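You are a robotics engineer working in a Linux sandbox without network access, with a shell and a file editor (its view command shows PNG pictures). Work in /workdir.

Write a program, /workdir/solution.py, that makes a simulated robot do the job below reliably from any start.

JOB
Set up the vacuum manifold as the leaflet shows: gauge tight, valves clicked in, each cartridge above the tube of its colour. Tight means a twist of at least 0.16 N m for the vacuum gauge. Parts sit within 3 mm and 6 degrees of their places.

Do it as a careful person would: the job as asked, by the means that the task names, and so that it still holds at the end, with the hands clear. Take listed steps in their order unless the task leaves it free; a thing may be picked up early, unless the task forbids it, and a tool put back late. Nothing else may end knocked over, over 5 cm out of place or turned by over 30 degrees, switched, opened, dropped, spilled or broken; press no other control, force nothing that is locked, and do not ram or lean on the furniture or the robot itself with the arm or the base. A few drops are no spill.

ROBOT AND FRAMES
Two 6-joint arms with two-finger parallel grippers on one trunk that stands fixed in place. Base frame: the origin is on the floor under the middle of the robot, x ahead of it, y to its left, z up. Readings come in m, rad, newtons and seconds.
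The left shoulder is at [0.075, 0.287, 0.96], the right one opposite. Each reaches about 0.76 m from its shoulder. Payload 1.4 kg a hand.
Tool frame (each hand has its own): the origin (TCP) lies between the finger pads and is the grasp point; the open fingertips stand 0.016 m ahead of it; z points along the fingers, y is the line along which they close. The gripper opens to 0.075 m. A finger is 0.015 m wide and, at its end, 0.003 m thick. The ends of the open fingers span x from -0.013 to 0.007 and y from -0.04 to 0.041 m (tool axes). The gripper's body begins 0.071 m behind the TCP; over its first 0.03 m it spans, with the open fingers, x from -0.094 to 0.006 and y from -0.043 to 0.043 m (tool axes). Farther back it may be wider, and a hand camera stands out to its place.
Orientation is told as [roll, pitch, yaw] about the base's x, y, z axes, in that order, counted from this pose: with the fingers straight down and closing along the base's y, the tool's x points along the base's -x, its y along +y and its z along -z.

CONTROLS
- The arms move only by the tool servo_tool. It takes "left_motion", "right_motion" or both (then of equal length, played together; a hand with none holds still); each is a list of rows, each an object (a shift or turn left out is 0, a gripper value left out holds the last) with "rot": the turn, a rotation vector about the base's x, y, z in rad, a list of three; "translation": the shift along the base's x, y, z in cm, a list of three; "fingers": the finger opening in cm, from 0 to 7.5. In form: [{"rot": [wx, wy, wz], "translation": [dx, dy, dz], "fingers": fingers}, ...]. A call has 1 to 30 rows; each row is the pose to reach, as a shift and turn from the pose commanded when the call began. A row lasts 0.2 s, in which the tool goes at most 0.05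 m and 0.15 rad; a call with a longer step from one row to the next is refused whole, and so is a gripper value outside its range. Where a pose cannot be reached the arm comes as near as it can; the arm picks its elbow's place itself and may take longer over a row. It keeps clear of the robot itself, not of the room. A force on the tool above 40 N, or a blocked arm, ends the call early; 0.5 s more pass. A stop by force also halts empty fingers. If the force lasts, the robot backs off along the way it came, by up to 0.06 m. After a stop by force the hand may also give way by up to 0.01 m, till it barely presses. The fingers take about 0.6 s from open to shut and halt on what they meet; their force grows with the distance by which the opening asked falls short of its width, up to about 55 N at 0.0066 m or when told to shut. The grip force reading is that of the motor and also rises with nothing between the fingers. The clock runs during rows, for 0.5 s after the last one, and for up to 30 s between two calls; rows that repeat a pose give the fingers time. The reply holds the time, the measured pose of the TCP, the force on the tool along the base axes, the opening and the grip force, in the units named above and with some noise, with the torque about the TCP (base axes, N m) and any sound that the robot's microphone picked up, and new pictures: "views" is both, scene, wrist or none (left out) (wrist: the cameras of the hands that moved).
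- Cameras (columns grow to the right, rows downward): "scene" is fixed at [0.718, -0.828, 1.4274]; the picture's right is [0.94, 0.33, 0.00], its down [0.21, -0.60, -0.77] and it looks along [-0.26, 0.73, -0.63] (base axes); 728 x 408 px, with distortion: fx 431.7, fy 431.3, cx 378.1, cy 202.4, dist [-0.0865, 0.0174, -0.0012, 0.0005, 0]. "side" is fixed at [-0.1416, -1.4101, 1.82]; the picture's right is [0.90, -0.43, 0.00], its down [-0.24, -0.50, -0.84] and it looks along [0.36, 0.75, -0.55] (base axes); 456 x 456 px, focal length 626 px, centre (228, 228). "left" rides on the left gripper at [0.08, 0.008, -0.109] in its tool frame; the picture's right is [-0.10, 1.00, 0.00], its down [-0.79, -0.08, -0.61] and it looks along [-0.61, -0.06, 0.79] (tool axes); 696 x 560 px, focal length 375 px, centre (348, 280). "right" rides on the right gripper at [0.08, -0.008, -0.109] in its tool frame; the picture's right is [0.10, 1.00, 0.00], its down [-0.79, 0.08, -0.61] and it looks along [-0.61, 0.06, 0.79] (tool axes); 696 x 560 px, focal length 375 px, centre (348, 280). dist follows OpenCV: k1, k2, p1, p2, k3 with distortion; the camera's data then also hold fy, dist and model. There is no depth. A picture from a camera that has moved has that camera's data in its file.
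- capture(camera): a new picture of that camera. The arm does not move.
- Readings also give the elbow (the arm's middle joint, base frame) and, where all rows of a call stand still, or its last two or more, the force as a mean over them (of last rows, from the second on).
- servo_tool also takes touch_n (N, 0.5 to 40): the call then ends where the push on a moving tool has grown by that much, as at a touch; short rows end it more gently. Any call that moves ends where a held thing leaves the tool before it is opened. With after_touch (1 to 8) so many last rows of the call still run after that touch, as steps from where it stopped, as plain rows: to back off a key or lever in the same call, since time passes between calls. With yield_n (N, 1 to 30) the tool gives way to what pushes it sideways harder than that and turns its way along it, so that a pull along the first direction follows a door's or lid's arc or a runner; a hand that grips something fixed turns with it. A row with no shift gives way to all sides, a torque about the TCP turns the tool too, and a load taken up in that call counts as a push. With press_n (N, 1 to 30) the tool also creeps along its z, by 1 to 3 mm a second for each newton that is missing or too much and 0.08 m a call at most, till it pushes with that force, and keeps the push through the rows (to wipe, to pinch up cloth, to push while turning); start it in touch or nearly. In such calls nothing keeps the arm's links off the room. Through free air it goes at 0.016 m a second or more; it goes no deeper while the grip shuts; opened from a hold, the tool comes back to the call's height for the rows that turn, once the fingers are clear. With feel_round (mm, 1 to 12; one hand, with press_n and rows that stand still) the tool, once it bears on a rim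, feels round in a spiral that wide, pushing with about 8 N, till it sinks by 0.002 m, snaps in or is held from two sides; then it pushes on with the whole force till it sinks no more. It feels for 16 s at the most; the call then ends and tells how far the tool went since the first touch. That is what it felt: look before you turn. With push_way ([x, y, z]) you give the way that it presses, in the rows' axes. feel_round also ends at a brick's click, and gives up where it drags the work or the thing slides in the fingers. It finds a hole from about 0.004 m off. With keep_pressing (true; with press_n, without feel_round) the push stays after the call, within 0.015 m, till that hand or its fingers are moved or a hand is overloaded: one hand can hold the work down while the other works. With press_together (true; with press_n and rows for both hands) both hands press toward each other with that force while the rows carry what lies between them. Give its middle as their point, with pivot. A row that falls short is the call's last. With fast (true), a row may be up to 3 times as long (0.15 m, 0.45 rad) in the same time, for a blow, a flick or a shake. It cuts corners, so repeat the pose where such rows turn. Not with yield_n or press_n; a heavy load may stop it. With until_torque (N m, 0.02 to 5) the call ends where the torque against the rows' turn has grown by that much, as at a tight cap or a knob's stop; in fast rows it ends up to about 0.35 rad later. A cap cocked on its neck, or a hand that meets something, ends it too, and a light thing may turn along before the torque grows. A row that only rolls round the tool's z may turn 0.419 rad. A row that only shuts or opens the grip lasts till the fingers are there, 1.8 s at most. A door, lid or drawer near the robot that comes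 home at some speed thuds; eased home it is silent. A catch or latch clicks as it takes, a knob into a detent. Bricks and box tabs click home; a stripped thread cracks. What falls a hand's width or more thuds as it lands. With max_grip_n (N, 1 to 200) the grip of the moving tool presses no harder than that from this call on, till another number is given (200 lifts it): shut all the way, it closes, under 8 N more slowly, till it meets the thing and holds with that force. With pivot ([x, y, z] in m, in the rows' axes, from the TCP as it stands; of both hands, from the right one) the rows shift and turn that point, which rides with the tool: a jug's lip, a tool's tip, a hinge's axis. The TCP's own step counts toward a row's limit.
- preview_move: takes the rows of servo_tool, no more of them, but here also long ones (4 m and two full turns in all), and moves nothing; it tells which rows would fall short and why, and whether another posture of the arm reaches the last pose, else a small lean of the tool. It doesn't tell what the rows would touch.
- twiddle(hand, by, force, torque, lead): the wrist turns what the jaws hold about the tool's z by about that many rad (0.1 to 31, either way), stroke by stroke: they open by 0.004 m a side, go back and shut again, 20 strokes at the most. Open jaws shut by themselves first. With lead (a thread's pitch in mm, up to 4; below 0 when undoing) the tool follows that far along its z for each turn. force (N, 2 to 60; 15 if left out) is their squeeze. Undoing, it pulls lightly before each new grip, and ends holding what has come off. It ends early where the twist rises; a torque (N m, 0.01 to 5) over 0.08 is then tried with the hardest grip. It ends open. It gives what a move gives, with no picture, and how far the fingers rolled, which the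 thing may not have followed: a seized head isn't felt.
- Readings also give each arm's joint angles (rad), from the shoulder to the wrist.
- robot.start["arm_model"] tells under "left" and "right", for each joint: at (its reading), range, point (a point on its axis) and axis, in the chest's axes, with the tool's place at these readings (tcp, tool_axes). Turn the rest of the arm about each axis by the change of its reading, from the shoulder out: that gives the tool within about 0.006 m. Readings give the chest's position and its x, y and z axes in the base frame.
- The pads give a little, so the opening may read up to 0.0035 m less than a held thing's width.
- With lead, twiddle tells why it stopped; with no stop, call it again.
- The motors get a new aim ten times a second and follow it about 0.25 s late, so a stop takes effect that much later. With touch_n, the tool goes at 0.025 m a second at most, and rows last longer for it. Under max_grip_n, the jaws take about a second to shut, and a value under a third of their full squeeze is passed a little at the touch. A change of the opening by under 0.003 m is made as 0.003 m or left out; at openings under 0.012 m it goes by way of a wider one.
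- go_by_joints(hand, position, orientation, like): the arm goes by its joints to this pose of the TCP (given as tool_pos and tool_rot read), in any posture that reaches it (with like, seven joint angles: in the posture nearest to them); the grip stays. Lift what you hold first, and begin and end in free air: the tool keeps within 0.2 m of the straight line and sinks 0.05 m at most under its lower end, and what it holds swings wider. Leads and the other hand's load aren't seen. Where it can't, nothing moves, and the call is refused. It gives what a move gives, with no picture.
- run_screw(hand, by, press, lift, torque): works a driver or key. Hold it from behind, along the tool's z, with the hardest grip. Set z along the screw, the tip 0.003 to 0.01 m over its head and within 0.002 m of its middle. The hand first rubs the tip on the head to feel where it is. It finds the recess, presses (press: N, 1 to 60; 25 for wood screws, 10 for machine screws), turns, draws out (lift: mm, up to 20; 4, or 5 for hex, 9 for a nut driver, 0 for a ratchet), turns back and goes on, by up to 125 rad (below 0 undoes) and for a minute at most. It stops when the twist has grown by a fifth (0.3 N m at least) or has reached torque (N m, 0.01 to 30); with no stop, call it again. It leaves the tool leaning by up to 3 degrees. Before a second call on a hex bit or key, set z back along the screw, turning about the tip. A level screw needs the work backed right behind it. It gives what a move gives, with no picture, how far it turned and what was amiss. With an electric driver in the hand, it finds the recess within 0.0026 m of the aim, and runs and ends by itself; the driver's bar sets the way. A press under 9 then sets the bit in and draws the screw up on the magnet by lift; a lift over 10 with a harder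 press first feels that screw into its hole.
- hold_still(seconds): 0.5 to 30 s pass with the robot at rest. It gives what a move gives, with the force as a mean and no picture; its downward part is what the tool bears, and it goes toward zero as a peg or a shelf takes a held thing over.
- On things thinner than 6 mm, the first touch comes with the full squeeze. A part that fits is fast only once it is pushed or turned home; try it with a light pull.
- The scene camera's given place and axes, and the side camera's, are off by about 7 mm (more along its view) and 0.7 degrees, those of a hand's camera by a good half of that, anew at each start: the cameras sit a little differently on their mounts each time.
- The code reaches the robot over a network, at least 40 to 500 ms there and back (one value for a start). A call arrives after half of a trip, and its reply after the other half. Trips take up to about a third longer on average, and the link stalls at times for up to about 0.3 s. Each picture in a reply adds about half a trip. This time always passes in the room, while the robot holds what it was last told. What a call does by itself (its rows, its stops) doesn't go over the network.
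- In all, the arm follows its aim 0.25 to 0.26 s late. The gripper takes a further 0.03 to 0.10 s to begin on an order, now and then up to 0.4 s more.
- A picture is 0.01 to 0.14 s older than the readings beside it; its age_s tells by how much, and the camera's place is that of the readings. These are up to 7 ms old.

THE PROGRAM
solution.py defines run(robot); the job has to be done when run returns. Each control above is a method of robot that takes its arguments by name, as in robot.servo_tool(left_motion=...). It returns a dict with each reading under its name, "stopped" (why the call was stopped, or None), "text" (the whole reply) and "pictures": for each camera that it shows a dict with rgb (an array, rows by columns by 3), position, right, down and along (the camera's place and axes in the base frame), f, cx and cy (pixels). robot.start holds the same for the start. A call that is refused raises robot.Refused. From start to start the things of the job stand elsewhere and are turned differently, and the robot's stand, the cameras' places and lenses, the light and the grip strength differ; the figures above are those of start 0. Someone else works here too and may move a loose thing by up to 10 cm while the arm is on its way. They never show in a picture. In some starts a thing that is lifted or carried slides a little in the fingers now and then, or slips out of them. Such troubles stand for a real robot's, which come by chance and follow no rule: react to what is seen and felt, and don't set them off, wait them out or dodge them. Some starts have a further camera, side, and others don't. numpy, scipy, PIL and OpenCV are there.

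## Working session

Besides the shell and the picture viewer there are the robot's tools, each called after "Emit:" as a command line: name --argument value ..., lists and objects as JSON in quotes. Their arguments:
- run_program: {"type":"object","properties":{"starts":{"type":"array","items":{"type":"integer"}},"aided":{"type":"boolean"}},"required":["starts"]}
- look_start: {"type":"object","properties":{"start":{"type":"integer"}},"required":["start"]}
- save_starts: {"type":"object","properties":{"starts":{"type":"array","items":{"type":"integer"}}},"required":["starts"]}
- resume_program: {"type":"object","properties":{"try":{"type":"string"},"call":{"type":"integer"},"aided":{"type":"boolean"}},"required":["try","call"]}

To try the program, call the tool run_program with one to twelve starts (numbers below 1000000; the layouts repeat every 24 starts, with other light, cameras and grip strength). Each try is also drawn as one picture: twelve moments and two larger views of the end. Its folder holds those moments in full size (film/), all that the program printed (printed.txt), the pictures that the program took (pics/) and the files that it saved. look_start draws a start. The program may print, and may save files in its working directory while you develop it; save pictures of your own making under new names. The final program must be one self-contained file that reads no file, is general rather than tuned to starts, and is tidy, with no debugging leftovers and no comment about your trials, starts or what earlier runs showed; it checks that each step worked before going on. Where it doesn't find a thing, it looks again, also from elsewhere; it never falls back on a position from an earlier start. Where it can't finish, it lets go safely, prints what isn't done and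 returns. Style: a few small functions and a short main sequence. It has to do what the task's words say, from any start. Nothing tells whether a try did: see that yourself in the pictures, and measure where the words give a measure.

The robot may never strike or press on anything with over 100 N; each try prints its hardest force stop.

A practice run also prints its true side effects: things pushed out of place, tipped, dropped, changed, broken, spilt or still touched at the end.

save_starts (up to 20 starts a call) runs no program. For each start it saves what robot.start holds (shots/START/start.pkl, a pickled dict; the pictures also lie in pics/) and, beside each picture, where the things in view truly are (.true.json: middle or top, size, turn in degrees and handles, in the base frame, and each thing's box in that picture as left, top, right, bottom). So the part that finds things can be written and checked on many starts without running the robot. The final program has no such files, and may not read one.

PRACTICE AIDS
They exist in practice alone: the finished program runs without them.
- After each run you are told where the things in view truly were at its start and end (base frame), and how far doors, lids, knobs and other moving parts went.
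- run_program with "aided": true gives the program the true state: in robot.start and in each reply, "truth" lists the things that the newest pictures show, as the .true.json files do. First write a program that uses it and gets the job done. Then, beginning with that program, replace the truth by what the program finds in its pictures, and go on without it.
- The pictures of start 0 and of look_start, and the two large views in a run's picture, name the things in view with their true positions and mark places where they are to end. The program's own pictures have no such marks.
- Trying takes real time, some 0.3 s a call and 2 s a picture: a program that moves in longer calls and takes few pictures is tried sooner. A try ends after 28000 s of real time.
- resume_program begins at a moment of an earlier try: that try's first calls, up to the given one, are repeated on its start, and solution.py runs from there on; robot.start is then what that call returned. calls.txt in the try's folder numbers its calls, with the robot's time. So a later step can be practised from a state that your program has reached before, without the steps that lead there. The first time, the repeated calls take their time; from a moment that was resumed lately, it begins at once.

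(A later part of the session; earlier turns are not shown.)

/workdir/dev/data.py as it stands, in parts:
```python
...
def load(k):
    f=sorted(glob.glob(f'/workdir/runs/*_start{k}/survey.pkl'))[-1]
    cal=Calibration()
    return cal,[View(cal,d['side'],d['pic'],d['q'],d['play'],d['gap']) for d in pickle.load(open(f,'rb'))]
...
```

View /workdir/v/a.png

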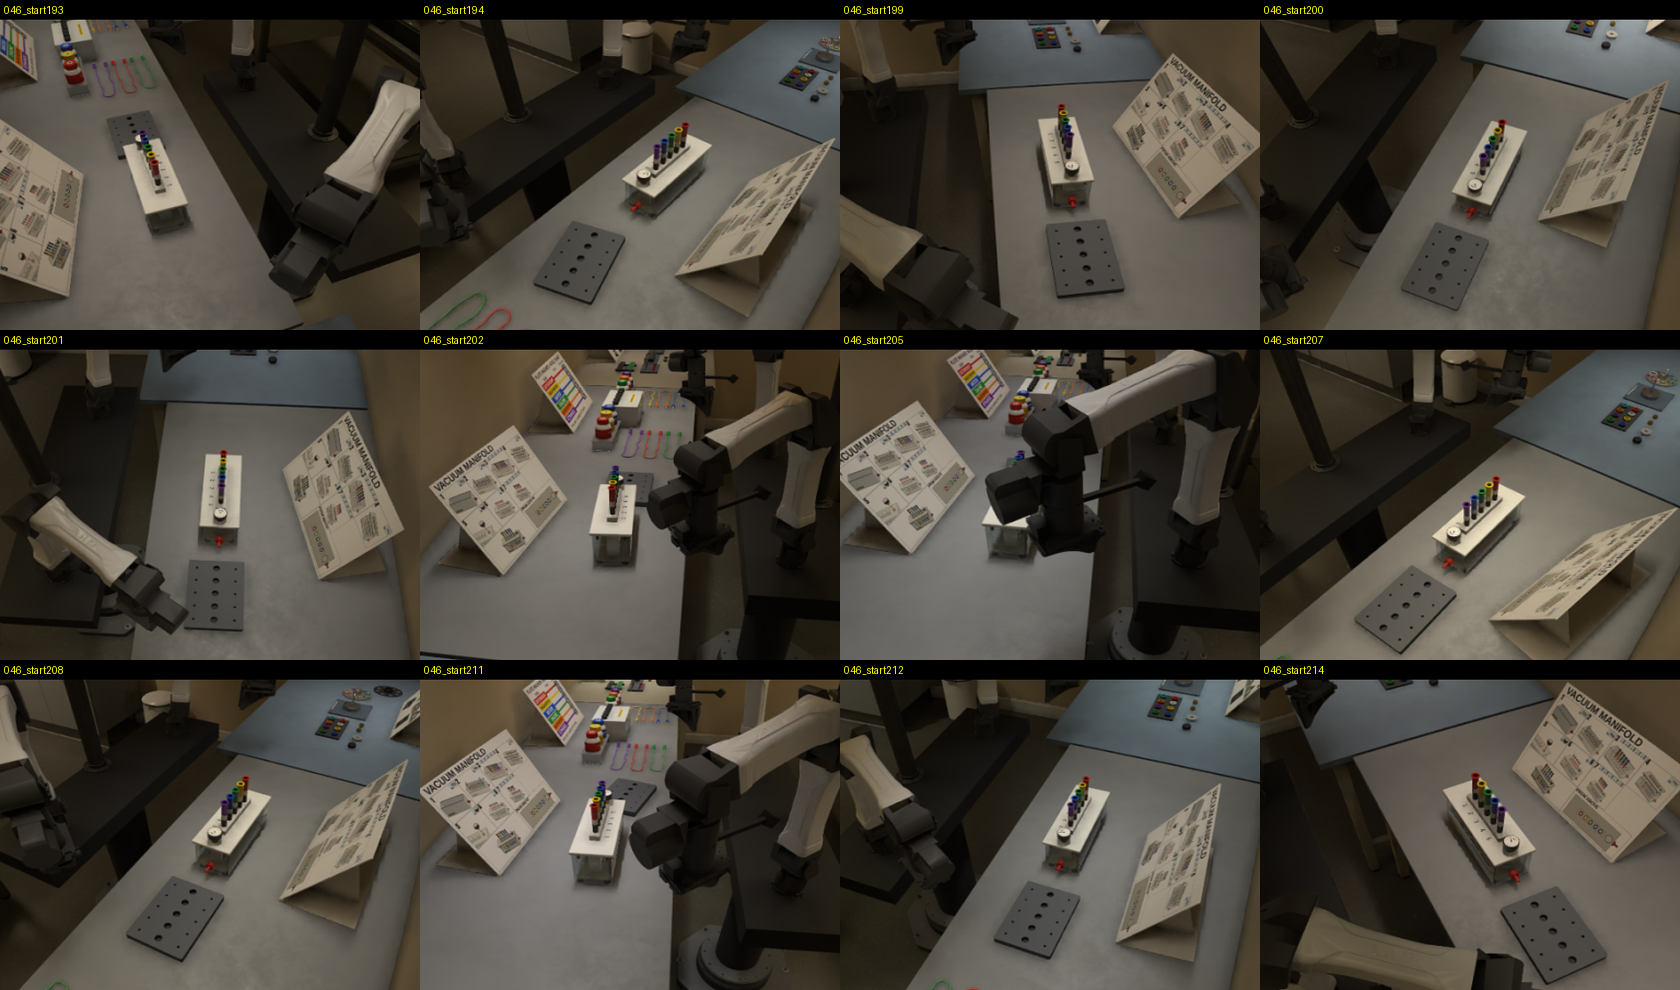

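View /workdir/runs/046_start202/film.png

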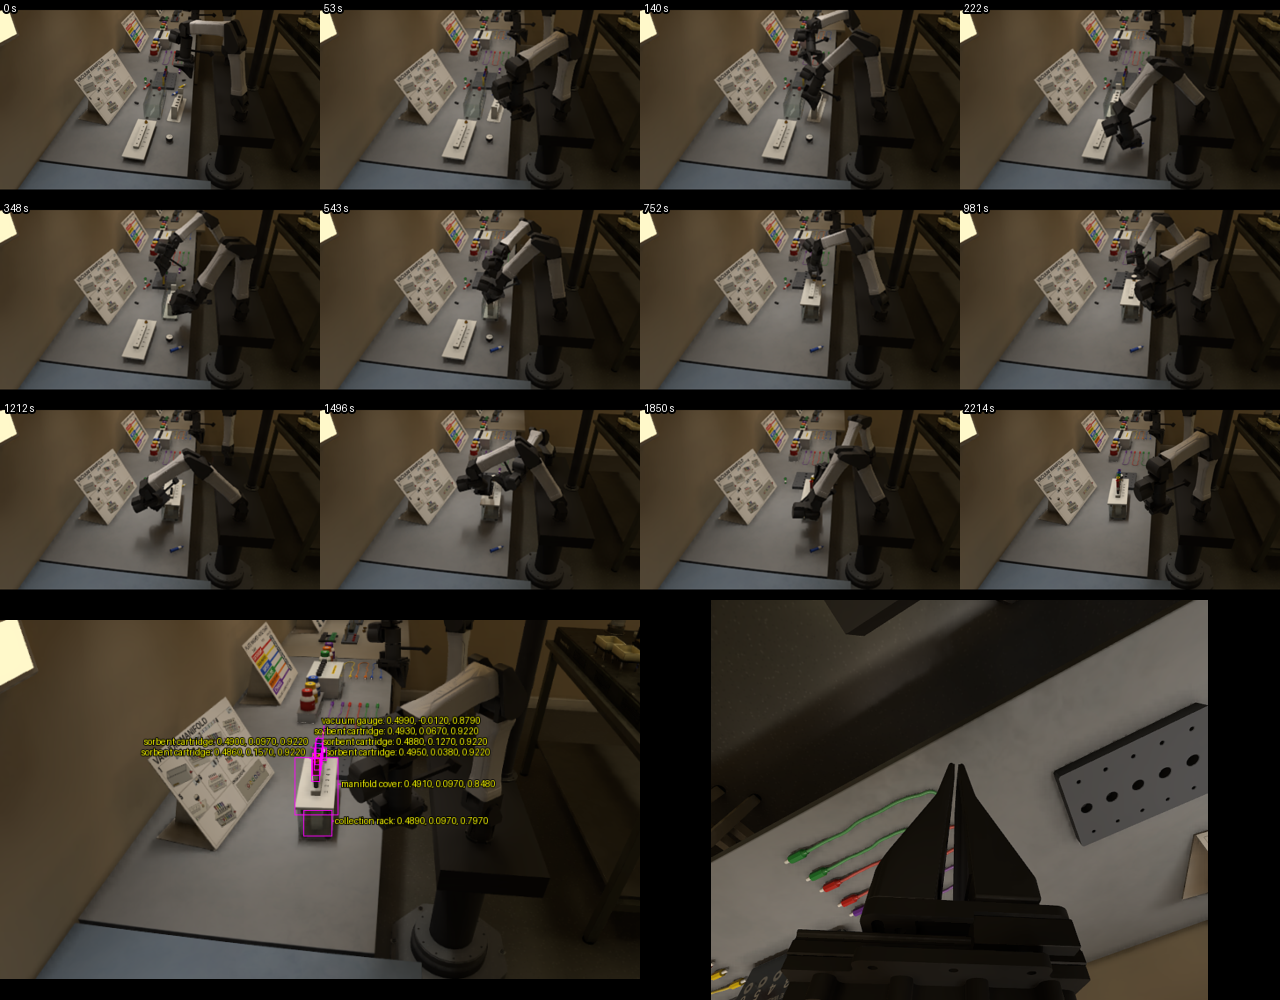

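Emit:
run_program --starts '[2400,2403,2404,2405,2406,2411,2412,2414,2417,2418,2421,2423]'

```text
start 2400: the program ran to its end; ended at 2108 s after 829 calls; force stops 0; side effects: none; picture: runs/047_start2400/film.png
truly, at the start (base frame, m): collection rack middle [0.39, -0.043, 0.786], turned -83.0 degrees; manifold cover middle [0.453, 0.273, 0.765], turned 175.0 degrees; collection tube middle [0.496, -0.339, 0.783], turned -90.0 degrees; sorbent cartridge middle [0.452, -0.46, 0.748], turned -20.0 degrees; collection tube middle [0.497, -0.219, 0.783], turned -90.0 degrees; sorbent cartridge middle [0.615, -0.321, 0.748], turned 68.0 degrees; collection tube middle [0.496, -0.379, 0.783], turned -90.0 degrees; sorbent cartridge middle [0.339, -0.234, 0.748], turned 109.0 degrees; collection tube middle [0.496, -0.259, 0.783], turned -90.0 degrees; sorbent cartridge middle [0.589, -0.218, 0.748], turned 165.0 degrees; collection tube middle [0.496, -0.299, 0.783], turned -90.0 degrees; sorbent cartridge middle [0.373, -0.335, 0.748], turned -27.0 degrees; vacuum gauge middle [0.675, 0.284, 0.755], turned 133.0 degrees; flow valve middle [0.609, -0.42, 0.747], turned 141.0 degrees; flow valve middle [0.37, -0.288, 0.747], turned -24.0 degrees; flow valve middle [0.515, -0.185, 0.747], turned -1.0 degrees
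truly, at the end (base frame, m): collection rack middle [0.492, 0.002, 0.797], turned -91.0 degrees; manifold cover middle [0.492, 0.001, 0.848], turned -91.0 degrees; collection tube middle [0.492, 0.062, 0.794], turned -30.0 degrees; sorbent cartridge middle [0.493, 0.061, 0.922], turned 142.0 degrees; collection tube middle [0.492, 0.032, 0.794], turned -60.0 degrees; sorbent cartridge middle [0.493, 0.031, 0.922], turned 146.0 degrees; collection tube middle [0.491, 0.002, 0.794], turned -54.0 degrees; sorbent cartridge middle [0.492, 0.001, 0.922], turned 113.0 degrees; collection tube middle [0.491, -0.028, 0.794], turned -60.0 degrees; sorbent cartridge middle [0.492, -0.029, 0.922], turned -174.0 degrees; collection tube middle [0.49, -0.058, 0.794], turned -79.0 degrees; sorbent cartridge middle [0.491, -0.059, 0.922], turned 124.0 degrees; vacuum gauge middle [0.491, -0.109, 0.879], turned 56.0 degrees; flow valve middle [0.493, 0.031, 0.881], turned -103.0 degrees; flow valve middle [0.493, 0.061, 0.881], turned -72.0 degrees; flow valve middle [0.491, -0.059, 0.881], turned -180.0 degrees

start 2403: the program ran to its end; ended at 2217 s after 892 calls; force stops 0; side effects: none; picture: runs/047_start2403/film.png
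truly, at the start (base frame, m): collection rack middle [0.396, 0.06, 0.786], turned -85.0 degrees; manifold cover middle [0.504, 0.416, 0.765], turned -170.0 degrees; collection tube middle [0.525, -0.296, 0.783], turned -92.0 degrees; sorbent cartridge middle [0.643, -0.268, 0.748], turned 128.0 degrees; collection tube middle [0.53, -0.176, 0.783], turned -92.0 degrees; sorbent cartridge middle [0.637, -0.161, 0.748], turned -18.0 degrees; collection tube middle [0.524, -0.336, 0.783], turned -92.0 degrees; sorbent cartridge middle [0.618, -0.367, 0.748], turned 158.0 degrees; collection tube middle [0.528, -0.216, 0.783], turned -92.0 degrees; sorbent cartridge middle [0.439, -0.308, 0.748], turned -172.0 degrees; collection tube middle [0.527, -0.256, 0.783], turned -92.0 degrees; sorbent cartridge middle [0.375, -0.16, 0.748], turned 98.0 degrees; vacuum gauge middle [0.611, 0.156, 0.755], turned 85.0 degrees; flow valve middle [0.613, -0.006, 0.747], turned 4.0 degrees; flow valve middle [0.542, -0.429, 0.747], turned -69.0 degrees; flow valve middle [0.307, 0.002, 0.747], turned -164.0 degrees
truly, at the end (base frame, m): collection rack middle [0.496, 0.051, 0.797], turned -91.0 degrees; manifold cover middle [0.496, 0.05, 0.848], turned -91.0 degrees; collection tube middle [0.496, 0.111, 0.794], turned -58.0 degrees; sorbent cartridge middle [0.497, 0.109, 0.922], turned 154.0 degrees; collection tube middle [0.496, 0.081, 0.794], turned -57.0 degrees; sorbent cartridge middle [0.497, 0.08, 0.922], turned 87.0 degrees; collection tube middle [0.495, 0.051, 0.794], turned -45.0 degrees; sorbent cartridge middle [0.496, 0.05, 0.922], turned 149.0 degrees; collection tube middle [0.495, 0.021, 0.794], turned -109.0 degrees; sorbent cartridge middle [0.495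, 0.02, 0.922], turned 172.0 degrees; collection tube middle [0.494, -0.009, 0.794], turned -68.0 degrees; sorbent cartridge middle [0.495, -0.01, 0.922], turned 148.0 degrees; vacuum gauge middle [0.494, -0.06, 0.879], turned 47.0 degrees; flow valve middle [0.495, -0.01, 0.881], turned 114.0 degrees; flow valve middle [0.497, 0.11, 0.881], turned 165.0 degrees; flow valve middle [0.496, 0.02, 0.881], turned -153.0 degrees
assemble: the rack isn't where it was
assemble: the valve isn't where it was

start 2404: the program ran to its end; ended at 2053 s after 793 calls; force stops 0; side effects: none; picture: runs/047_start2404/film.png
truly, at the start (base frame, m): collection rack middle [0.355, 0.193, 0.786], turned 98.0 degrees; manifold cover middle [0.497, 0.42, 0.765], turned 171.0 degrees; collection tube middle [0.495, -0.24, 0.783], turned -90.0 degrees; sorbent cartridge middle [0.586, 0.143, 0.748], turned 149.0 degrees; collection tube middle [0.495, -0.12, 0.783], turned -90.0 degrees; sorbent cartridge middle [0.35, -0.109, 0.748], turned -88.0 degrees; collection tube middle [0.495, -0.28, 0.783], turned -90.0 degrees; sorbent cartridge middle [0.342, -0.226, 0.748], turned -52.0 degrees; collection tube middle [0.495, -0.16, 0.783], turned -90.0 degrees; sorbent cartridge middle [0.614, -0.213, 0.748], turned -101.0 degrees; collection tube middle [0.495, -0.2, 0.783], turned -90.0 degrees; sorbent cartridge middle [0.386, -0.178, 0.748], turned -176.0 degrees; vacuum gauge middle [0.563, 0.279, 0.755], turned 29.0 degrees; flow valve middle [0.506, -0.335, 0.747], turned -32.0 degrees; flow valve middle [0.344, -0.147, 0.747], turned 24.0 degrees; flow valve middle [0.558, -0.34, 0.747], turned 69.0 degrees
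truly, at the end (base frame, m): collection rack middle [0.488, 0.096, 0.797], turned 91.0 degrees; manifold cover middle [0.488, 0.098, 0.848], turned -88.0 degrees; collection tube middle [0.487, 0.157, 0.794], turned -43.0 degrees; sorbent cartridge middle [0.485, 0.158, 0.922], turned 2.0 degrees; collection tube middle [0.487, 0.126, 0.794], turned -163.0 degrees; sorbent cartridge middle [0.486, 0.128, 0.922], turned 137.0 degrees; collection tube middle [0.489, 0.096, 0.794], turned -28.0 degrees; sorbent cartridge middle [0.487, 0.098, 0.922], turned 90.0 degrees; collection tube middle [0.489, 0.066, 0.794], turned -44.0 degrees; sorbent cartridge middle [0.488, 0.068, 0.922], turned -178.0 degrees; collection tube middle [0.489, 0.036, 0.794], turned -44.0 degrees; sorbent cartridge middle [0.49, 0.038, 0.922], turned 150.0 degrees; vacuum gauge middle [0.491, -0.012, 0.879], turned -11.0 degrees; flow valve middle [0.487, 0.128, 0.881], turned 133.0 degrees; flow valve middle [0.489, 0.068, 0.881], turned -171.0 degrees; flow valve middle [0.486, 0.158, 0.881], turned -151.0 degrees
assemble: it isn't clear how the yellow cartridge lies in the hand

start 2405: the program ran to its end; ended at 2376 s after 969 calls; force stops 0; side effects: none; picture: runs/047_start2405/film.png
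truly, at the start (base frame, m): collection rack middle [0.424, 0.077, 0.786], turned -84.0 degrees; manifold cover middle [0.588, 0.303, 0.765], turned -75.0 degrees; collection tube middle [0.545, -0.34, 0.783], turned -90.0 degrees; sorbent cartridge middle [0.362, -0.043, 0.748], turned -20.0 degrees; collection tube middle [0.545, -0.22, 0.783], turned -90.0 degrees; sorbent cartridge middle [0.454, -0.217, 0.748], turned -16.0 degrees; collection tube middle [0.545, -0.38, 0.783], turned -90.0 degrees; sorbent cartridge middle [0.584, -0.422, 0.748], turned 102.0 degrees; collection tube middle [0.545, -0.26, 0.783], turned -90.0 degrees; sorbent cartridge middle [0.641, 0.086, 0.748], turned -170.0 degrees; collection tube middle [0.545, -0.3, 0.783], turned -90.0 degrees; sorbent cartridge middle [0.545, -0.469, 0.748], turned 112.0 degrees; vacuum gauge middle [0.462, 0.271, 0.755], turned -162.0 degrees; flow valve middle [0.696, -0.118, 0.747], turned 72.0 degrees; flow valve middle [0.641, -0.26, 0.747], turned 144.0 degrees; flow valve middle [0.41, -0.315, 0.747], turned 152.0 degrees
truly, at the end (base frame, m): collection rack middle [0.543, 0.001, 0.797], turned -91.0 degrees; manifold cover middle [0.543, 0.0, 0.848], turned -91.0 degrees; collection tube middle [0.543, 0.061, 0.794], turned -29.0 degrees; sorbent cartridge middle [0.544, 0.06, 0.922], turned 26.0 degrees; collection tube middle [0.543, 0.031, 0.794], turned -16.0 degrees; sorbent cartridge middle [0.544, 0.03, 0.922], turned -176.0 degrees; collection tube middle [0.542, 0.001, 0.794], turned -45.0 degrees; sorbent cartridge middle [0.543, 0.0, 0.922], turned 53.0 degrees; collection tube middle [0.542, -0.029, 0.794], turned -59.0 degrees; sorbent cartridge middle [0.543, -0.03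, 0.922], turned 94.0 degrees; collection tube middle [0.541, -0.059, 0.794], turned -77.0 degrees; sorbent cartridge middle [0.542, -0.059, 0.922], turned -174.0 degrees; vacuum gauge middle [0.541, -0.11, 0.879], turned 155.0 degrees; flow valve middle [0.542, -0.06, 0.881], turned 175.0 degrees; flow valve middle [0.543, -0.03, 0.881], turned 178.0 degrees; flow valve middle [0.544, 0.06, 0.881], turned -131.0 degrees
assemble: something holds the right arm back
assemble: the valve isn't where it was
assemble: the purple cartridge lies badly in the hand

start 2406: the program ran to its end; ended at 2499 s after 858 calls; force stops 1, the hardest at 40 N; side effects: none; picture: runs/047_start2406/film.png
truly, at the start (base frame, m): collection rack middle [0.394, 0.174, 0.786], turned -85.0 degrees; manifold cover middle [0.566, 0.463, 0.765], turned -109.0 degrees; collection tube middle [0.516, -0.192, 0.783], turned -92.0 degrees; sorbent cartridge middle [0.638, -0.036, 0.748], turned -173.0 degrees; collection tube middle [0.52, -0.072, 0.783], turned -92.0 degrees; sorbent cartridge middle [0.497, -0.318, 0.748], turned -30.0 degrees; collection tube middle [0.515, -0.232, 0.783], turned -92.0 degrees; sorbent cartridge middle [0.348, -0.064, 0.748], turned -42.0 degrees; collection tube middle [0.519, -0.112, 0.783], turned -92.0 degrees; sorbent cartridge middle [0.304, 0.06, 0.747], turned -45.0 degrees; collection tube middle [0.517, -0.152, 0.783], turned -92.0 degrees; sorbent cartridge middle [0.403, -0.09, 0.748], turned 0.0 degrees; vacuum gauge middle [0.36, 0.415, 0.755], turned 56.0 degrees; flow valve middle [0.66, -0.083, 0.747], turned 174.0 degrees; flow valve middle [0.302, 0.123, 0.747], turned -15.0 degrees; flow valve middle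 [0.61, -0.084, 0.747], turned -68.0 degrees
truly, at the end (base frame, m): collection rack middle [0.503, 0.154, 0.797], turned -90.0 degrees; manifold cover middle [0.504, 0.156, 0.848], turned -90.0 degrees; collection tube middle [0.503, 0.215, 0.794], turned -27.0 degrees; sorbent cartridge middle [0.504, 0.215, 0.922], turned 98.0 degrees; collection tube middle [0.503, 0.184, 0.794], turned -72.0 degrees; sorbent cartridge middle [0.504, 0.186, 0.922], turned 127.0 degrees; collection tube middle [0.503, 0.155, 0.794], turned 29.0 degrees; sorbent cartridge middle [0.504, 0.156, 0.922], turned 117.0 degrees; collection tube middle [0.503, 0.125, 0.794], turned -16.0 degrees; sorbent cartridge middle [0.504, 0.126, 0.922], turned 98.0 degrees; collection tube middle [0.502, 0.094, 0.794], turned -78.0 degrees; sorbent cartridge middle [0.503, 0.096, 0.922], turned 104.0 degrees; vacuum gauge middle [0.503, 0.046, 0.879], turned -22.0 degrees; flow valve middle [0.504, 0.186, 0.881], turned -123.0 degrees; flow valve middle [0.504, 0.156, 0.881], turned 85.0 degrees; flow valve middle [0.504, 0.096, 0.881], turned -175.0 degrees
assemble: the valve has slipped out of the hand
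assemble: the valve lies otherwise than it seemed

start 2411: the program ran to its end; ended at 2096 s after 814 calls; force stops 1, the hardest at 40 N; side effects: none; picture: runs/047_start2411/film.png
truly, at the start (base frame, m): collection rack middle [0.381, -0.063, 0.786], turned 79.0 degrees; manifold cover middle [0.573, 0.255, 0.765], turned -97.0 degrees; collection tube middle [0.495, -0.39, 0.783], turned -90.0 degrees; sorbent cartridge middle [0.397, -0.337, 0.748], turned -21.0 degrees; collection tube middle [0.495, -0.27, 0.783], turned -90.0 degrees; sorbent cartridge middle [0.596, -0.368, 0.757], turned 121.0 degrees; collection tube middle [0.495, -0.43, 0.783], turned -90.0 degrees; sorbent cartridge middle [0.609, -0.047, 0.748], turned 0.0 degrees; collection tube middle [0.495, -0.31, 0.783], turned -90.0 degrees; sorbent cartridge middle [0.435, -0.505, 0.748], turned -12.0 degrees; collection tube middle [0.495, -0.35, 0.783], turned -90.0 degrees; sorbent cartridge middle [0.626, -0.099, 0.748], turned -43.0 degrees; vacuum gauge middle [0.357, 0.129, 0.755], turned 99.0 degrees; flow valve middle [0.359, -0.431, 0.747], turned -19.0 degrees; flow valve middle [0.604, -0.278, 0.747], turned 150.0 degrees; flow valve middle [0.36, -0.371, 0.747], turned -132.0 degrees
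truly, at the end (base frame, m): collection rack middle [0.496, -0.05, 0.797], turned 89.0 degrees; manifold cover middle [0.497, -0.048, 0.848], turned -91.0 degrees; collection tube middle [0.496, 0.01, 0.794], turned 0.0 degrees; sorbent cartridge middle [0.497, 0.012, 0.922], turned 126.0 degrees; collection tube middle [0.496, -0.02, 0.794], turned -97.0 degrees; sorbent cartridge middle [0.497, -0.018, 0.922], turned 76.0 degrees; collection tube middle [0.496, -0.05, 0.794], turned -31.0 degrees; sorbent cartridge middle [0.496, -0.048, 0.922], turned 62.0 degrees; collection tube middle [0.495, -0.08, 0.794], turned -45.0 degrees; sorbent cartridge middle [0.496, -0.078, 0.922], turned 83.0 degrees; collection tube middle [0.495, -0.11, 0.794], turned -62.0 degrees; sorbent cartridge middle [0.496, -0.108, 0.922], turned -179.0 degrees; vacuum gauge middle [0.496, -0.158, 0.879], turned 118.0 degrees; flow valve middle [0.497, -0.018, 0.881], turned 153.0 degrees; flow valve middle [0.496, -0.078, 0.881], turned -178.0 degrees; flow valve middle [0.497, -0.048, 0.881], turned -134.0 degrees
assemble: the valve isn't where it was

start 2412: the program ran to its end; ended at 3006 s after 1171 calls; force stops 0; side effects: none; picture: runs/047_start2412/film.png
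truly, at the start (base frame, m): collection rack middle [0.365, -0.015, 0.786], turned -88.0 degrees; manifold cover middle [0.58, 0.331, 0.765], turned 166.0 degrees; collection tube middle [0.495, -0.34, 0.783], turned -90.0 degrees; sorbent cartridge middle [0.579, -0.231, 0.748], turned 175.0 degrees; collection tube middle [0.495, -0.22, 0.783], turned -90.0 degrees; sorbent cartridge middle [0.369, -0.369, 0.748], turned -127.0 degrees; collection tube middle [0.495, -0.38, 0.783], turned -90.0 degrees; sorbent cartridge middle [0.649, -0.268, 0.748], turned 72.0 degrees; collection tube middle [0.495, -0.26, 0.783], turned -90.0 degrees; sorbent cartridge middle [0.378, -0.209, 0.748], turned -5.0 degrees; collection tube middle [0.495, -0.3, 0.783], turned -90.0 degrees; sorbent cartridge middle [0.605, -0.037, 0.748], turned -19.0 degrees; vacuum gauge middle [0.473, 0.196, 0.755], turned -73.0 degrees; flow valve middle [0.627, -0.395, 0.747], turned 52.0 degrees; flow valve middle [0.509, -0.427, 0.747], turned 119.0 degrees; flow valve middle [0.474, -0.18, 0.747], turned 148.0 degrees
truly, at the end (base frame, m): collection rack middle [0.492, 0.003, 0.797], turned -89.0 degrees; manifold cover middle [0.493, 0.003, 0.848], turned -89.0 degrees; collection tube middle [0.491, 0.063, 0.794], turned -55.0 degrees; sorbent cartridge middle [0.492, 0.063, 0.922], turned 169.0 degrees; collection tube middle [0.492, 0.033, 0.794], turned -43.0 degrees; sorbent cartridge middle [0.492, 0.033, 0.922], turned -155.0 degrees; collection tube middle [0.492, 0.003, 0.794], turned -30.0 degrees; sorbent cartridge middle [0.493, 0.003, 0.922], turned 117.0 degrees; collection tube middle [0.492, -0.027, 0.794], turned -76.0 degrees; sorbent cartridge middle [0.493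, -0.027, 0.922], turned 94.0 degrees; collection tube middle [0.492, -0.057, 0.794], turned -45.0 degrees; sorbent cartridge middle [0.493, -0.057, 0.922], turned -178.0 degrees; vacuum gauge middle [0.494, -0.107, 0.879], turned -137.0 degrees; flow valve middle [0.492, 0.033, 0.881], turned 71.0 degrees; flow valve middle [0.493, 0.003, 0.881], turned 176.0 degrees; flow valve middle [0.493, -0.057, 0.881], turned 118.0 degrees
assemble: the valve isn't where it was
assemble: the valve had to be swept nearer
assemble: the valve isn't where it was
assemble: the valve lies badly in the hand
assemble: the red cartridge had to be swept nearer
assemble: no hand gets at the red cartridge
assemble: no hand gets at the red cartridge
assemble: the red cartridge had to be swept nearer

start 2414: the program ran to its end; ended at 2307 s after 842 calls; force stops 0; side effects: none; picture: runs/047_start2414/film.png
truly, at the start (base frame, m): collection rack middle [0.359, -0.059, 0.786], turned -89.0 degrees; manifold cover middle [0.461, 0.172, 0.765], turned 8.0 degrees; collection tube middle [0.504, -0.405, 0.783], turned -91.0 degrees; sorbent cartridge middle [0.437, -0.516, 0.748], turned -180.0 degrees; collection tube middle [0.506, -0.285, 0.783], turned -91.0 degrees; sorbent cartridge middle [0.597, -0.459, 0.748], turned 12.0 degrees; collection tube middle [0.503, -0.445, 0.783], turned -91.0 degrees; sorbent cartridge middle [0.62, -0.108, 0.748], turned 54.0 degrees; collection tube middle [0.505, -0.325, 0.783], turned -91.0 degrees; sorbent cartridge middle [0.452, -0.404, 0.786], turned 146.0 degrees; collection tube middle [0.504, -0.365, 0.783], turned -91.0 degrees; sorbent cartridge middle [0.564, -0.498, 0.748], turned 78.0 degrees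; vacuum gauge middle [0.407, 0.318, 0.755], turned 99.0 degrees; flow valve middle [0.393, -0.38, 0.747], turned -66.0 degrees; flow valve middle [0.363, -0.488, 0.747], turned -52.0 degrees; flow valve middle [0.467, -0.235, 0.747], turned 83.0 degrees
truly, at the end (base frame, m): collection rack middle [0.495, -0.05, 0.797], turned -90.0 degrees; manifold cover middle [0.496, -0.048, 0.848], turned -90.0 degrees; collection tube middle [0.495, 0.01, 0.794], turned -31.0 degrees; sorbent cartridge middle [0.495, 0.012, 0.922], turned 51.0 degrees; collection tube middle [0.495, -0.019, 0.794], turned -43.0 degrees; sorbent cartridge middle [0.495, -0.018, 0.922], turned 45.0 degrees; collection tube middle [0.495, -0.05, 0.794], turned -31.0 degrees; sorbent cartridge middle [0.495, -0.048, 0.922], turned 37.0 degrees; collection tube middle [0.495, -0.08, 0.794], turned -44.0 degrees; sorbent cartridge middle [0.495, -0.078, 0.922], turned -143.0 degrees; collection tube middle [0.495, -0.11, 0.794], turned -60.0 degrees; sorbent cartridge middle [0.495, -0.108, 0.922], turned 126.0 degrees; vacuum gauge middle [0.496, -0.158, 0.879], turned 94.0 degrees; flow valve middle [0.496, 0.012, 0.881], turned -72.0 degrees; flow valve middle [0.496, -0.018, 0.881], turned 160.0 degrees; flow valve middle [0.496, -0.078, 0.881], turned 26.0 degrees
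assemble: the valve isn't where it was
assemble: the yellow cartridge lies otherwise than it seemed
assemble: something holds the right arm back

start 2417: the program ran to its end; ended at 4192 s after 1651 calls; force stops 0; side effects: vm column blue is still touched; picture: runs/047_start2417/film.png
truly, at the start (base frame, m): collection rack middle [0.378, 0.009, 0.786], turned -78.0 degrees; manifold cover middle [0.429, 0.299, 0.765], turned -116.0 degrees; collection tube middle [0.495, -0.34, 0.783], turned -90.0 degrees; sorbent cartridge middle [0.452, -0.134, 0.748], turned -171.0 degrees; collection tube middle [0.495, -0.22, 0.783], turned -90.0 degrees; sorbent cartridge middle [0.47, -0.453, 0.748], turned 87.0 degrees; collection tube middle [0.495, -0.38, 0.783], turned -90.0 degrees; sorbent cartridge middle [0.383, -0.231, 0.748], turned 173.0 degrees; collection tube middle [0.495, -0.26, 0.783], turned -90.0 degrees; sorbent cartridge middle [0.424, -0.477, 0.748], turned 29.0 degrees; collection tube middle [0.495, -0.3, 0.783], turned -90.0 degrees; sorbent cartridge middle [0.362, -0.19, 0.748], turned -76.0 degrees; vacuum gauge middle [0.604, 0.07, 0.755], turned 39.0 degrees; flow valve middle [0.634, -0.173, 0.747], turned -150.0 degrees; flow valve middle [0.582, -0.3, 0.747], turned -107.0 degrees; flow valve middle [0.645, -0.363, 0.747], turned 27.0 degrees
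truly, at the end (base frame, m): collection rack middle [0.496, 0.004, 0.797], turned -91.0 degrees; manifold cover middle [0.497, 0.004, 0.848], turned -91.0 degrees; collection tube middle [0.496, 0.064, 0.794], turned -57.0 degrees; sorbent cartridge middle [0.497, 0.064, 0.922], turned 154.0 degrees; collection tube middle [0.496, 0.034, 0.794], turned -60.0 degrees; sorbent cartridge middle [0.497, 0.034, 0.922], turned 120.0 degrees; collection tube middle [0.497, 0.004, 0.794], turned -61.0 degrees; sorbent cartridge middle [0.496, 0.004, 0.922], turned 104.0 degrees; collection tube middle [0.496, -0.026, 0.794], turned -76.0 degrees; sorbent cartridge middle [0.095, 0.052, 0.148], turned -118.0 degrees; collection tube middle [0.495, -0.056, 0.794], turned -47.0 degrees; sorbent cartridge middle [0.496, -0.056, 0.922], turned 118.0 degrees; vacuum gauge middle [0.495, -0.106, 0.879], turned 15.0 degrees; flow valve middle [0.496, -0.026, 0.881], turned -131.0 degrees; flow valve middle [0.496, -0.056, 0.881], turned 166.0 degrees; flow valve middle [0.497, 0.034, 0.881], turned 157.0 degrees
assemble: the valve isn't where it was
assemble: the valve lies otherwise than it seemed
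assemble: the cover isn't where it was
assemble: the green cartridge isn't where it was
assemble: the blue cartridge has left its valve
assemble: no blue cartridge is to be seen
assemble: no blue cartridge is to be seen
assemble: no blue cartridge is to be seen
assemble: no blue cartridge is to be seen
assemble: no blue cartridge is to be seen
assemble: no blue cartridge is to be seen
assemble: no blue cartridge is to be seen
assemble: no blue cartridge is to be seen
assemble: no blue cartridge is to be seen
assemble: no blue cartridge is to be seen
assemble: no blue cartridge is to be seen
assemble: given up
Not done: blue cartridge

start 2418: the program ran to its end; ended at 2326 s after 923 calls; force stops 0; side effects: none; picture: runs/047_start2418/film.png
truly, at the start (base frame, m): collection rack middle [0.333, 0.11, 0.786], turned 84.0 degrees; manifold cover middle [0.477, 0.41, 0.765], turned 57.0 degrees; collection tube middle [0.445, -0.29, 0.783], turned -90.0 degrees; sorbent cartridge middle [0.59, -0.097, 0.748], turned 88.0 degrees; collection tube middle [0.445, -0.17, 0.783], turned -90.0 degrees; sorbent cartridge middle [0.302, -0.36, 0.748], turned 145.0 degrees; collection tube middle [0.445, -0.33, 0.783], turned -90.0 degrees; sorbent cartridge middle [0.339, -0.21, 0.748], turned -169.0 degrees; collection tube middle [0.445, -0.21, 0.783], turned -90.0 degrees; sorbent cartridge middle [0.535, -0.325, 0.748], turned 178.0 degrees; collection tube middle [0.445, -0.25, 0.783], turned -90.0 degrees; sorbent cartridge middle [0.56, -0.399, 0.748], turned -117.0 degrees; vacuum gauge middle [0.588, 0.165, 0.755], turned 146.0 degrees; flow valve middle [0.383, -0.118, 0.747], turned -99.0 degrees; flow valve middle [0.352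, -0.155, 0.747], turned -11.0 degrees; flow valve middle [0.56, -0.138, 0.747], turned -130.0 degrees
truly, at the end (base frame, m): collection rack middle [0.433, 0.048, 0.797], turned 89.0 degrees; manifold cover middle [0.434, 0.048, 0.848], turned -91.0 degrees; collection tube middle [0.433, 0.108, 0.794], turned -18.0 degrees; sorbent cartridge middle [0.435, 0.107, 0.922], turned 103.0 degrees; collection tube middle [0.433, 0.078, 0.794], turned -62.0 degrees; sorbent cartridge middle [0.435, 0.078, 0.922], turned 72.0 degrees; collection tube middle [0.432, 0.048, 0.794], turned -57.0 degrees; sorbent cartridge middle [0.434, 0.048, 0.922], turned 106.0 degrees; collection tube middle [0.432, 0.018, 0.794], turned -60.0 degrees; sorbent cartridge middle [0.433, 0.018, 0.922], turned 80.0 degrees; collection tube middle [0.432, -0.012, 0.794], turned -60.0 degrees; sorbent cartridge middle [0.433, -0.012, 0.922], turned -167.0 degrees; vacuum gauge middle [0.432, -0.062, 0.879], turned 107.0 degrees; flow valve middle [0.434, 0.048, 0.881], turned 152.0 degrees; flow valve middle [0.433, -0.012, 0.881], turned 161.0 degrees; flow valve middle [0.433, 0.018, 0.881], turned -164.0 degrees
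assemble: the valve isn't where it was
assemble: the cover isn't where it was

start 2421: the program ran to its end; ended at 2606 s after 1002 calls; force stops 0; side effects: none; picture: runs/047_start2421/film.png
truly, at the start (base frame, m): collection rack middle [0.425, 0.019, 0.786], turned -84.0 degrees; manifold cover middle [0.631, 0.394, 0.765], turned -151.0 degrees; collection tube middle [0.545, -0.29, 0.783], turned -90.0 degrees; sorbent cartridge middle [0.441, -0.208, 0.748], turned -2.0 degrees; collection tube middle [0.545, -0.17, 0.783], turned -90.0 degrees; sorbent cartridge middle [0.654, -0.197, 0.748], turned 49.0 degrees; collection tube middle [0.545, -0.33, 0.783], turned -90.0 degrees; sorbent cartridge middle [0.649, -0.03, 0.748], turned 66.0 degrees; collection tube middle [0.545, -0.21, 0.783], turned -90.0 degrees; sorbent cartridge middle [0.46, -0.372, 0.748], turned -98.0 degrees; collection tube middle [0.545, -0.25, 0.783], turned -90.0 degrees; sorbent cartridge middle [0.426, -0.29, 0.748], turned 177.0 degrees; vacuum gauge middle [0.523, 0.225, 0.755], turned -70.0 degrees; flow valve middle [0.502, -0.399, 0.747], turned 5.0 degrees; flow valve middle [0.368, -0.165, 0.747], turned 149.0 degrees; flow valve middle [0.406, -0.248, 0.747], turned -123.0 degrees
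truly, at the end (base frame, m): collection rack middle [0.543, 0.05, 0.797], turned -91.0 degrees; manifold cover middle [0.543, 0.049, 0.848], turned -91.0 degrees; collection tube middle [0.543, 0.109, 0.794], turned -12.0 degrees; sorbent cartridge middle [0.544, 0.109, 0.922], turned 103.0 degrees; collection tube middle [0.543, 0.079, 0.794], turned -57.0 degrees; sorbent cartridge middle [0.544, 0.079, 0.922], turned 151.0 degrees; collection tube middle [0.542, 0.05, 0.794], turned -75.0 degrees; sorbent cartridge middle [0.543, 0.049, 0.922], turned 112.0 degrees; collection tube middle [0.542, 0.02, 0.794], turned -91.0 degrees; sorbent cartridge middle [0.543, 0.02, 0.922], turned 172.0 degrees; collection tube middle [0.542, -0.01, 0.794], turned -61.0 degrees; sorbent cartridge middle [0.542, -0.01, 0.922], turned 79.0 degrees; vacuum gauge middle [0.542, -0.061, 0.879], turned -110.0 degrees; flow valve middle [0.544, 0.079, 0.881], turned -170.0 degrees; flow valve middle [0.544, 0.109, 0.881], turned -32.0 degrees; flow valve middle [0.543, 0.049, 0.881], turned -133.0 degrees
assemble: the valve isn't where it was
assemble: the valve had to be swept nearer
assemble: the valve lies otherwise than it seemed
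assemble: the valve lies otherwise than it seemed
assemble: the green cartridge isn't where it was

start 2423: the program ran to its end; ended at 2081 s after 827 calls; force stops 0; side effects: none; picture: runs/047_start2423/film.png
truly, at the start (base frame, m): collection rack middle [0.389, 0.068, 0.786], turned -90.0 degrees; manifold cover middle [0.531, 0.414, 0.765], turned -98.0 degrees; collection tube middle [0.495, -0.29, 0.783], turned -90.0 degrees; sorbent cartridge middle [0.549, -0.395, 0.748], turned -166.0 degrees; collection tube middle [0.495, -0.17, 0.783], turned -90.0 degrees; sorbent cartridge middle [0.629, -0.366, 0.748], turned 74.0 degrees; collection tube middle [0.495, -0.33, 0.783], turned -90.0 degrees; sorbent cartridge middle [0.349, -0.336, 0.748], turned 163.0 degrees; collection tube middle [0.495, -0.21, 0.783], turned -90.0 degrees; sorbent cartridge middle [0.612, 0.111, 0.748], turned 41.0 degrees; collection tube middle [0.495, -0.25, 0.783], turned -90.0 degrees; sorbent cartridge middle [0.618, -0.05, 0.748], turned -22.0 degrees; vacuum gauge middle [0.375, 0.378, 0.755], turned 149.0 degrees; flow valve middle [0.311, 0.086, 0.747], turned 172.0 degrees; flow valve middle [0.36, -0.163, 0.747], turned -48.0 degrees; flow valve middle [0.386, -0.084, 0.747], turned -99.0 degrees
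truly, at the end (base frame, m): collection rack middle [0.496, 0.047, 0.797], turned -90.0 degrees; manifold cover middle [0.496, 0.046, 0.848], turned -90.0 degrees; collection tube middle [0.496, 0.107, 0.794], turned 16.0 degrees; sorbent cartridge middle [0.496, 0.106, 0.922], turned 34.0 degrees; collection tube middle [0.495, 0.077, 0.794], turned -45.0 degrees; sorbent cartridge middle [0.496, 0.076, 0.922], turned 102.0 degrees; collection tube middle [0.495, 0.046, 0.794], turned -46.0 degrees; sorbent cartridge middle [0.496, 0.046, 0.922], turned 75.0 degrees; collection tube middle [0.495, 0.017, 0.794], turned -59.0 degrees; sorbent cartridge middle [0.496, 0.017, 0.922], turned 122.0 degrees; collection tube middle [0.495, -0.014, 0.794], turned -77.0 degrees; sorbent cartridge middle [0.496, -0.013, 0.922], turned -165.0 degrees; vacuum gauge middle [0.496, -0.064, 0.879], turned 18.0 degrees; flow valve middle [0.496, -0.014, 0.881], turned -176.0 degrees; flow valve middle [0.497, 0.106, 0.881], turned 90.0 degrees; flow valve middle [0.496, 0.046, 0.881], turned -165.0 degrees
assemble: the valve isn't where it was
```

```bash
cd /workdir
python3 - <<'E'
import glob,json,os
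fs=sorted(glob.glob('runs/047_start2417/pics/*.png'),key=lambda f:int(os.path.basename(f).split('_')[0]))
print(len(fs),json.load(open(fs[50][:-3]+'json')).keys())
print(' '.join(os.path.basename(f)[:-4].replace('_left','L').replace('_right','R') for f in fs[195:300]))
E
ls runs/047_start2417/film
```

```text
506 dict_keys(['position', 'right', 'down', 'along', 'f', 'cx', 'cy', 'age_s'])
932L 934L 940R 941L 944R 945L 956R 957L 961L 966L 969L 975R 978L 980L 983L 985L 987L 989L 991L 993L 995L 998R 1000R 1002R 1004R 1006R 1008R 1010R 1012R 1014R 1017L 1025L 1030L 1031R 1033L 1034R 1045L 1046R 1048R 1055R 1060R 1061L 1065R 1066L 1107R 1108L 1111R 1112L 1123R 1124L 1126L 1131L 1137L 1138R 1142L 1143R 1145L 1146R 1158L 1159R 1162L 1163R 1166L 1168L 1170L 1172L 1174L 1177L 1179L 1181L 1183L 1185L 1187L 1190R 1192R 1195R 1197R 1199R 1201R 1203R 1205R 1207R 1210L 1212L 1214L 1216L 1218L 1220L 1222L 1224L 1226L 1228L 1230L 1232L 1235R 1237R 1239R 1241R 1243R 1245R 1247R 1249R 1251R 1253R 1256R
00_0s.png
01_78s.png
02_227s.png
03_355s.png
04_686s.png
05_1050s.png
06_1430s.png
07_1964s.png
08_2688s.png
09_3144s.png
10_3671s.png
11_4192s.png
```

```bash
cd /workdir; ls; cmp solution.py solution_046.py.bak && echo same; ls runs | tail -15; ls runs/047_start2417 | head; ls runs/047_start2417/pics | tail -80 | tr '\n' ' '
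```

```text
dev
pics
runs
shots
solution.py
solution_046.py.bak
src
src_bak1
src_bak_0900
src_bak_1130
src_bak_1400
src_bak_1630
start0
v
same
046_start211
046_start212
046_start214
047_start2400
047_start2403
047_start2404
047_start2405
047_start2406
047_start2411
047_start2412
047_start2414
047_start2417
047_start2418
047_start2421
047_start2423
calls.txt
film
film.png
pics
printed.txt
solution.py
875_right.json 875_right.png 880_right.json 880_right.png 885_right.json 885_right.png 886_left.json 886_left.png 890_right.json 890_right.png 891_left.json 891_left.png 901_right.json 901_right.png 902_left.json 902_left.png 904_right.json 904_right.png 910_right.json 910_right.png 914_right.json 914_right.png 915_left.json 915_left.png 919_left.json 919_left.png 922_left.json 922_left.png 924_left.json 924_left.png 926_left.json 926_left.png 928_left.json 928_left.png 930_left.json 930_left.png 932_left.json 932_left.png 934_left.json 934_left.png 940_right.json 940_right.png 941_left.json 941_left.png 944_right.json 944_right.png 945_left.json 945_left.png 956_right.json 956_right.png 957_left.json 957_left.png 961_left.json 961_left.png 966_left.json 966_left.png 969_left.json 969_left.png 975_right.json 975_right.png 978_left.json 978_left.png 980_left.json 980_left.png 983_left.json 983_left.png 985_left.json 985_left.png 987_left.json 987_left.png 989_left.json 989_left.png 991_left.json 991_left.png 993_left.json 993_left.png 995_left.json 995_left.png 998_right.json 998_right.png 
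```

```bash
cd /workdir; cat runs/047_start2417/printed.txt | head -80; wc -l src/*.py
```

```text
assemble: the valve isn't where it was
assemble: the valve lies otherwise than it seemed
assemble: the cover isn't where it was
assemble: the green cartridge isn't where it was
assemble: the blue cartridge has left its valve
assemble: no blue cartridge is to be seen
assemble: no blue cartridge is to be seen
assemble: no blue cartridge is to be seen
assemble: no blue cartridge is to be seen
assemble: no blue cartridge is to be seen
assemble: no blue cartridge is to be seen
assemble: no blue cartridge is to be seen
assemble: no blue cartridge is to be seen
assemble: no blue cartridge is to be seen
assemble: no blue cartridge is to be seen
assemble: no blue cartridge is to be seen
assemble: given up
Not done: blue cartridge
   145 src/a_geometry.py
   115 src/b_shapes.py
    89 src/c_parts.py
   348 src/d_vision.py
    61 src/d_vision2.py
    82 src/d_vision3.py
   192 src/e_arms.py
    79 src/f_room.py
   144 src/g_grasp.py
   170 src/h_bench.py
   425 src/i_handling.py
   188 src/j_job.py
  2038 total
```

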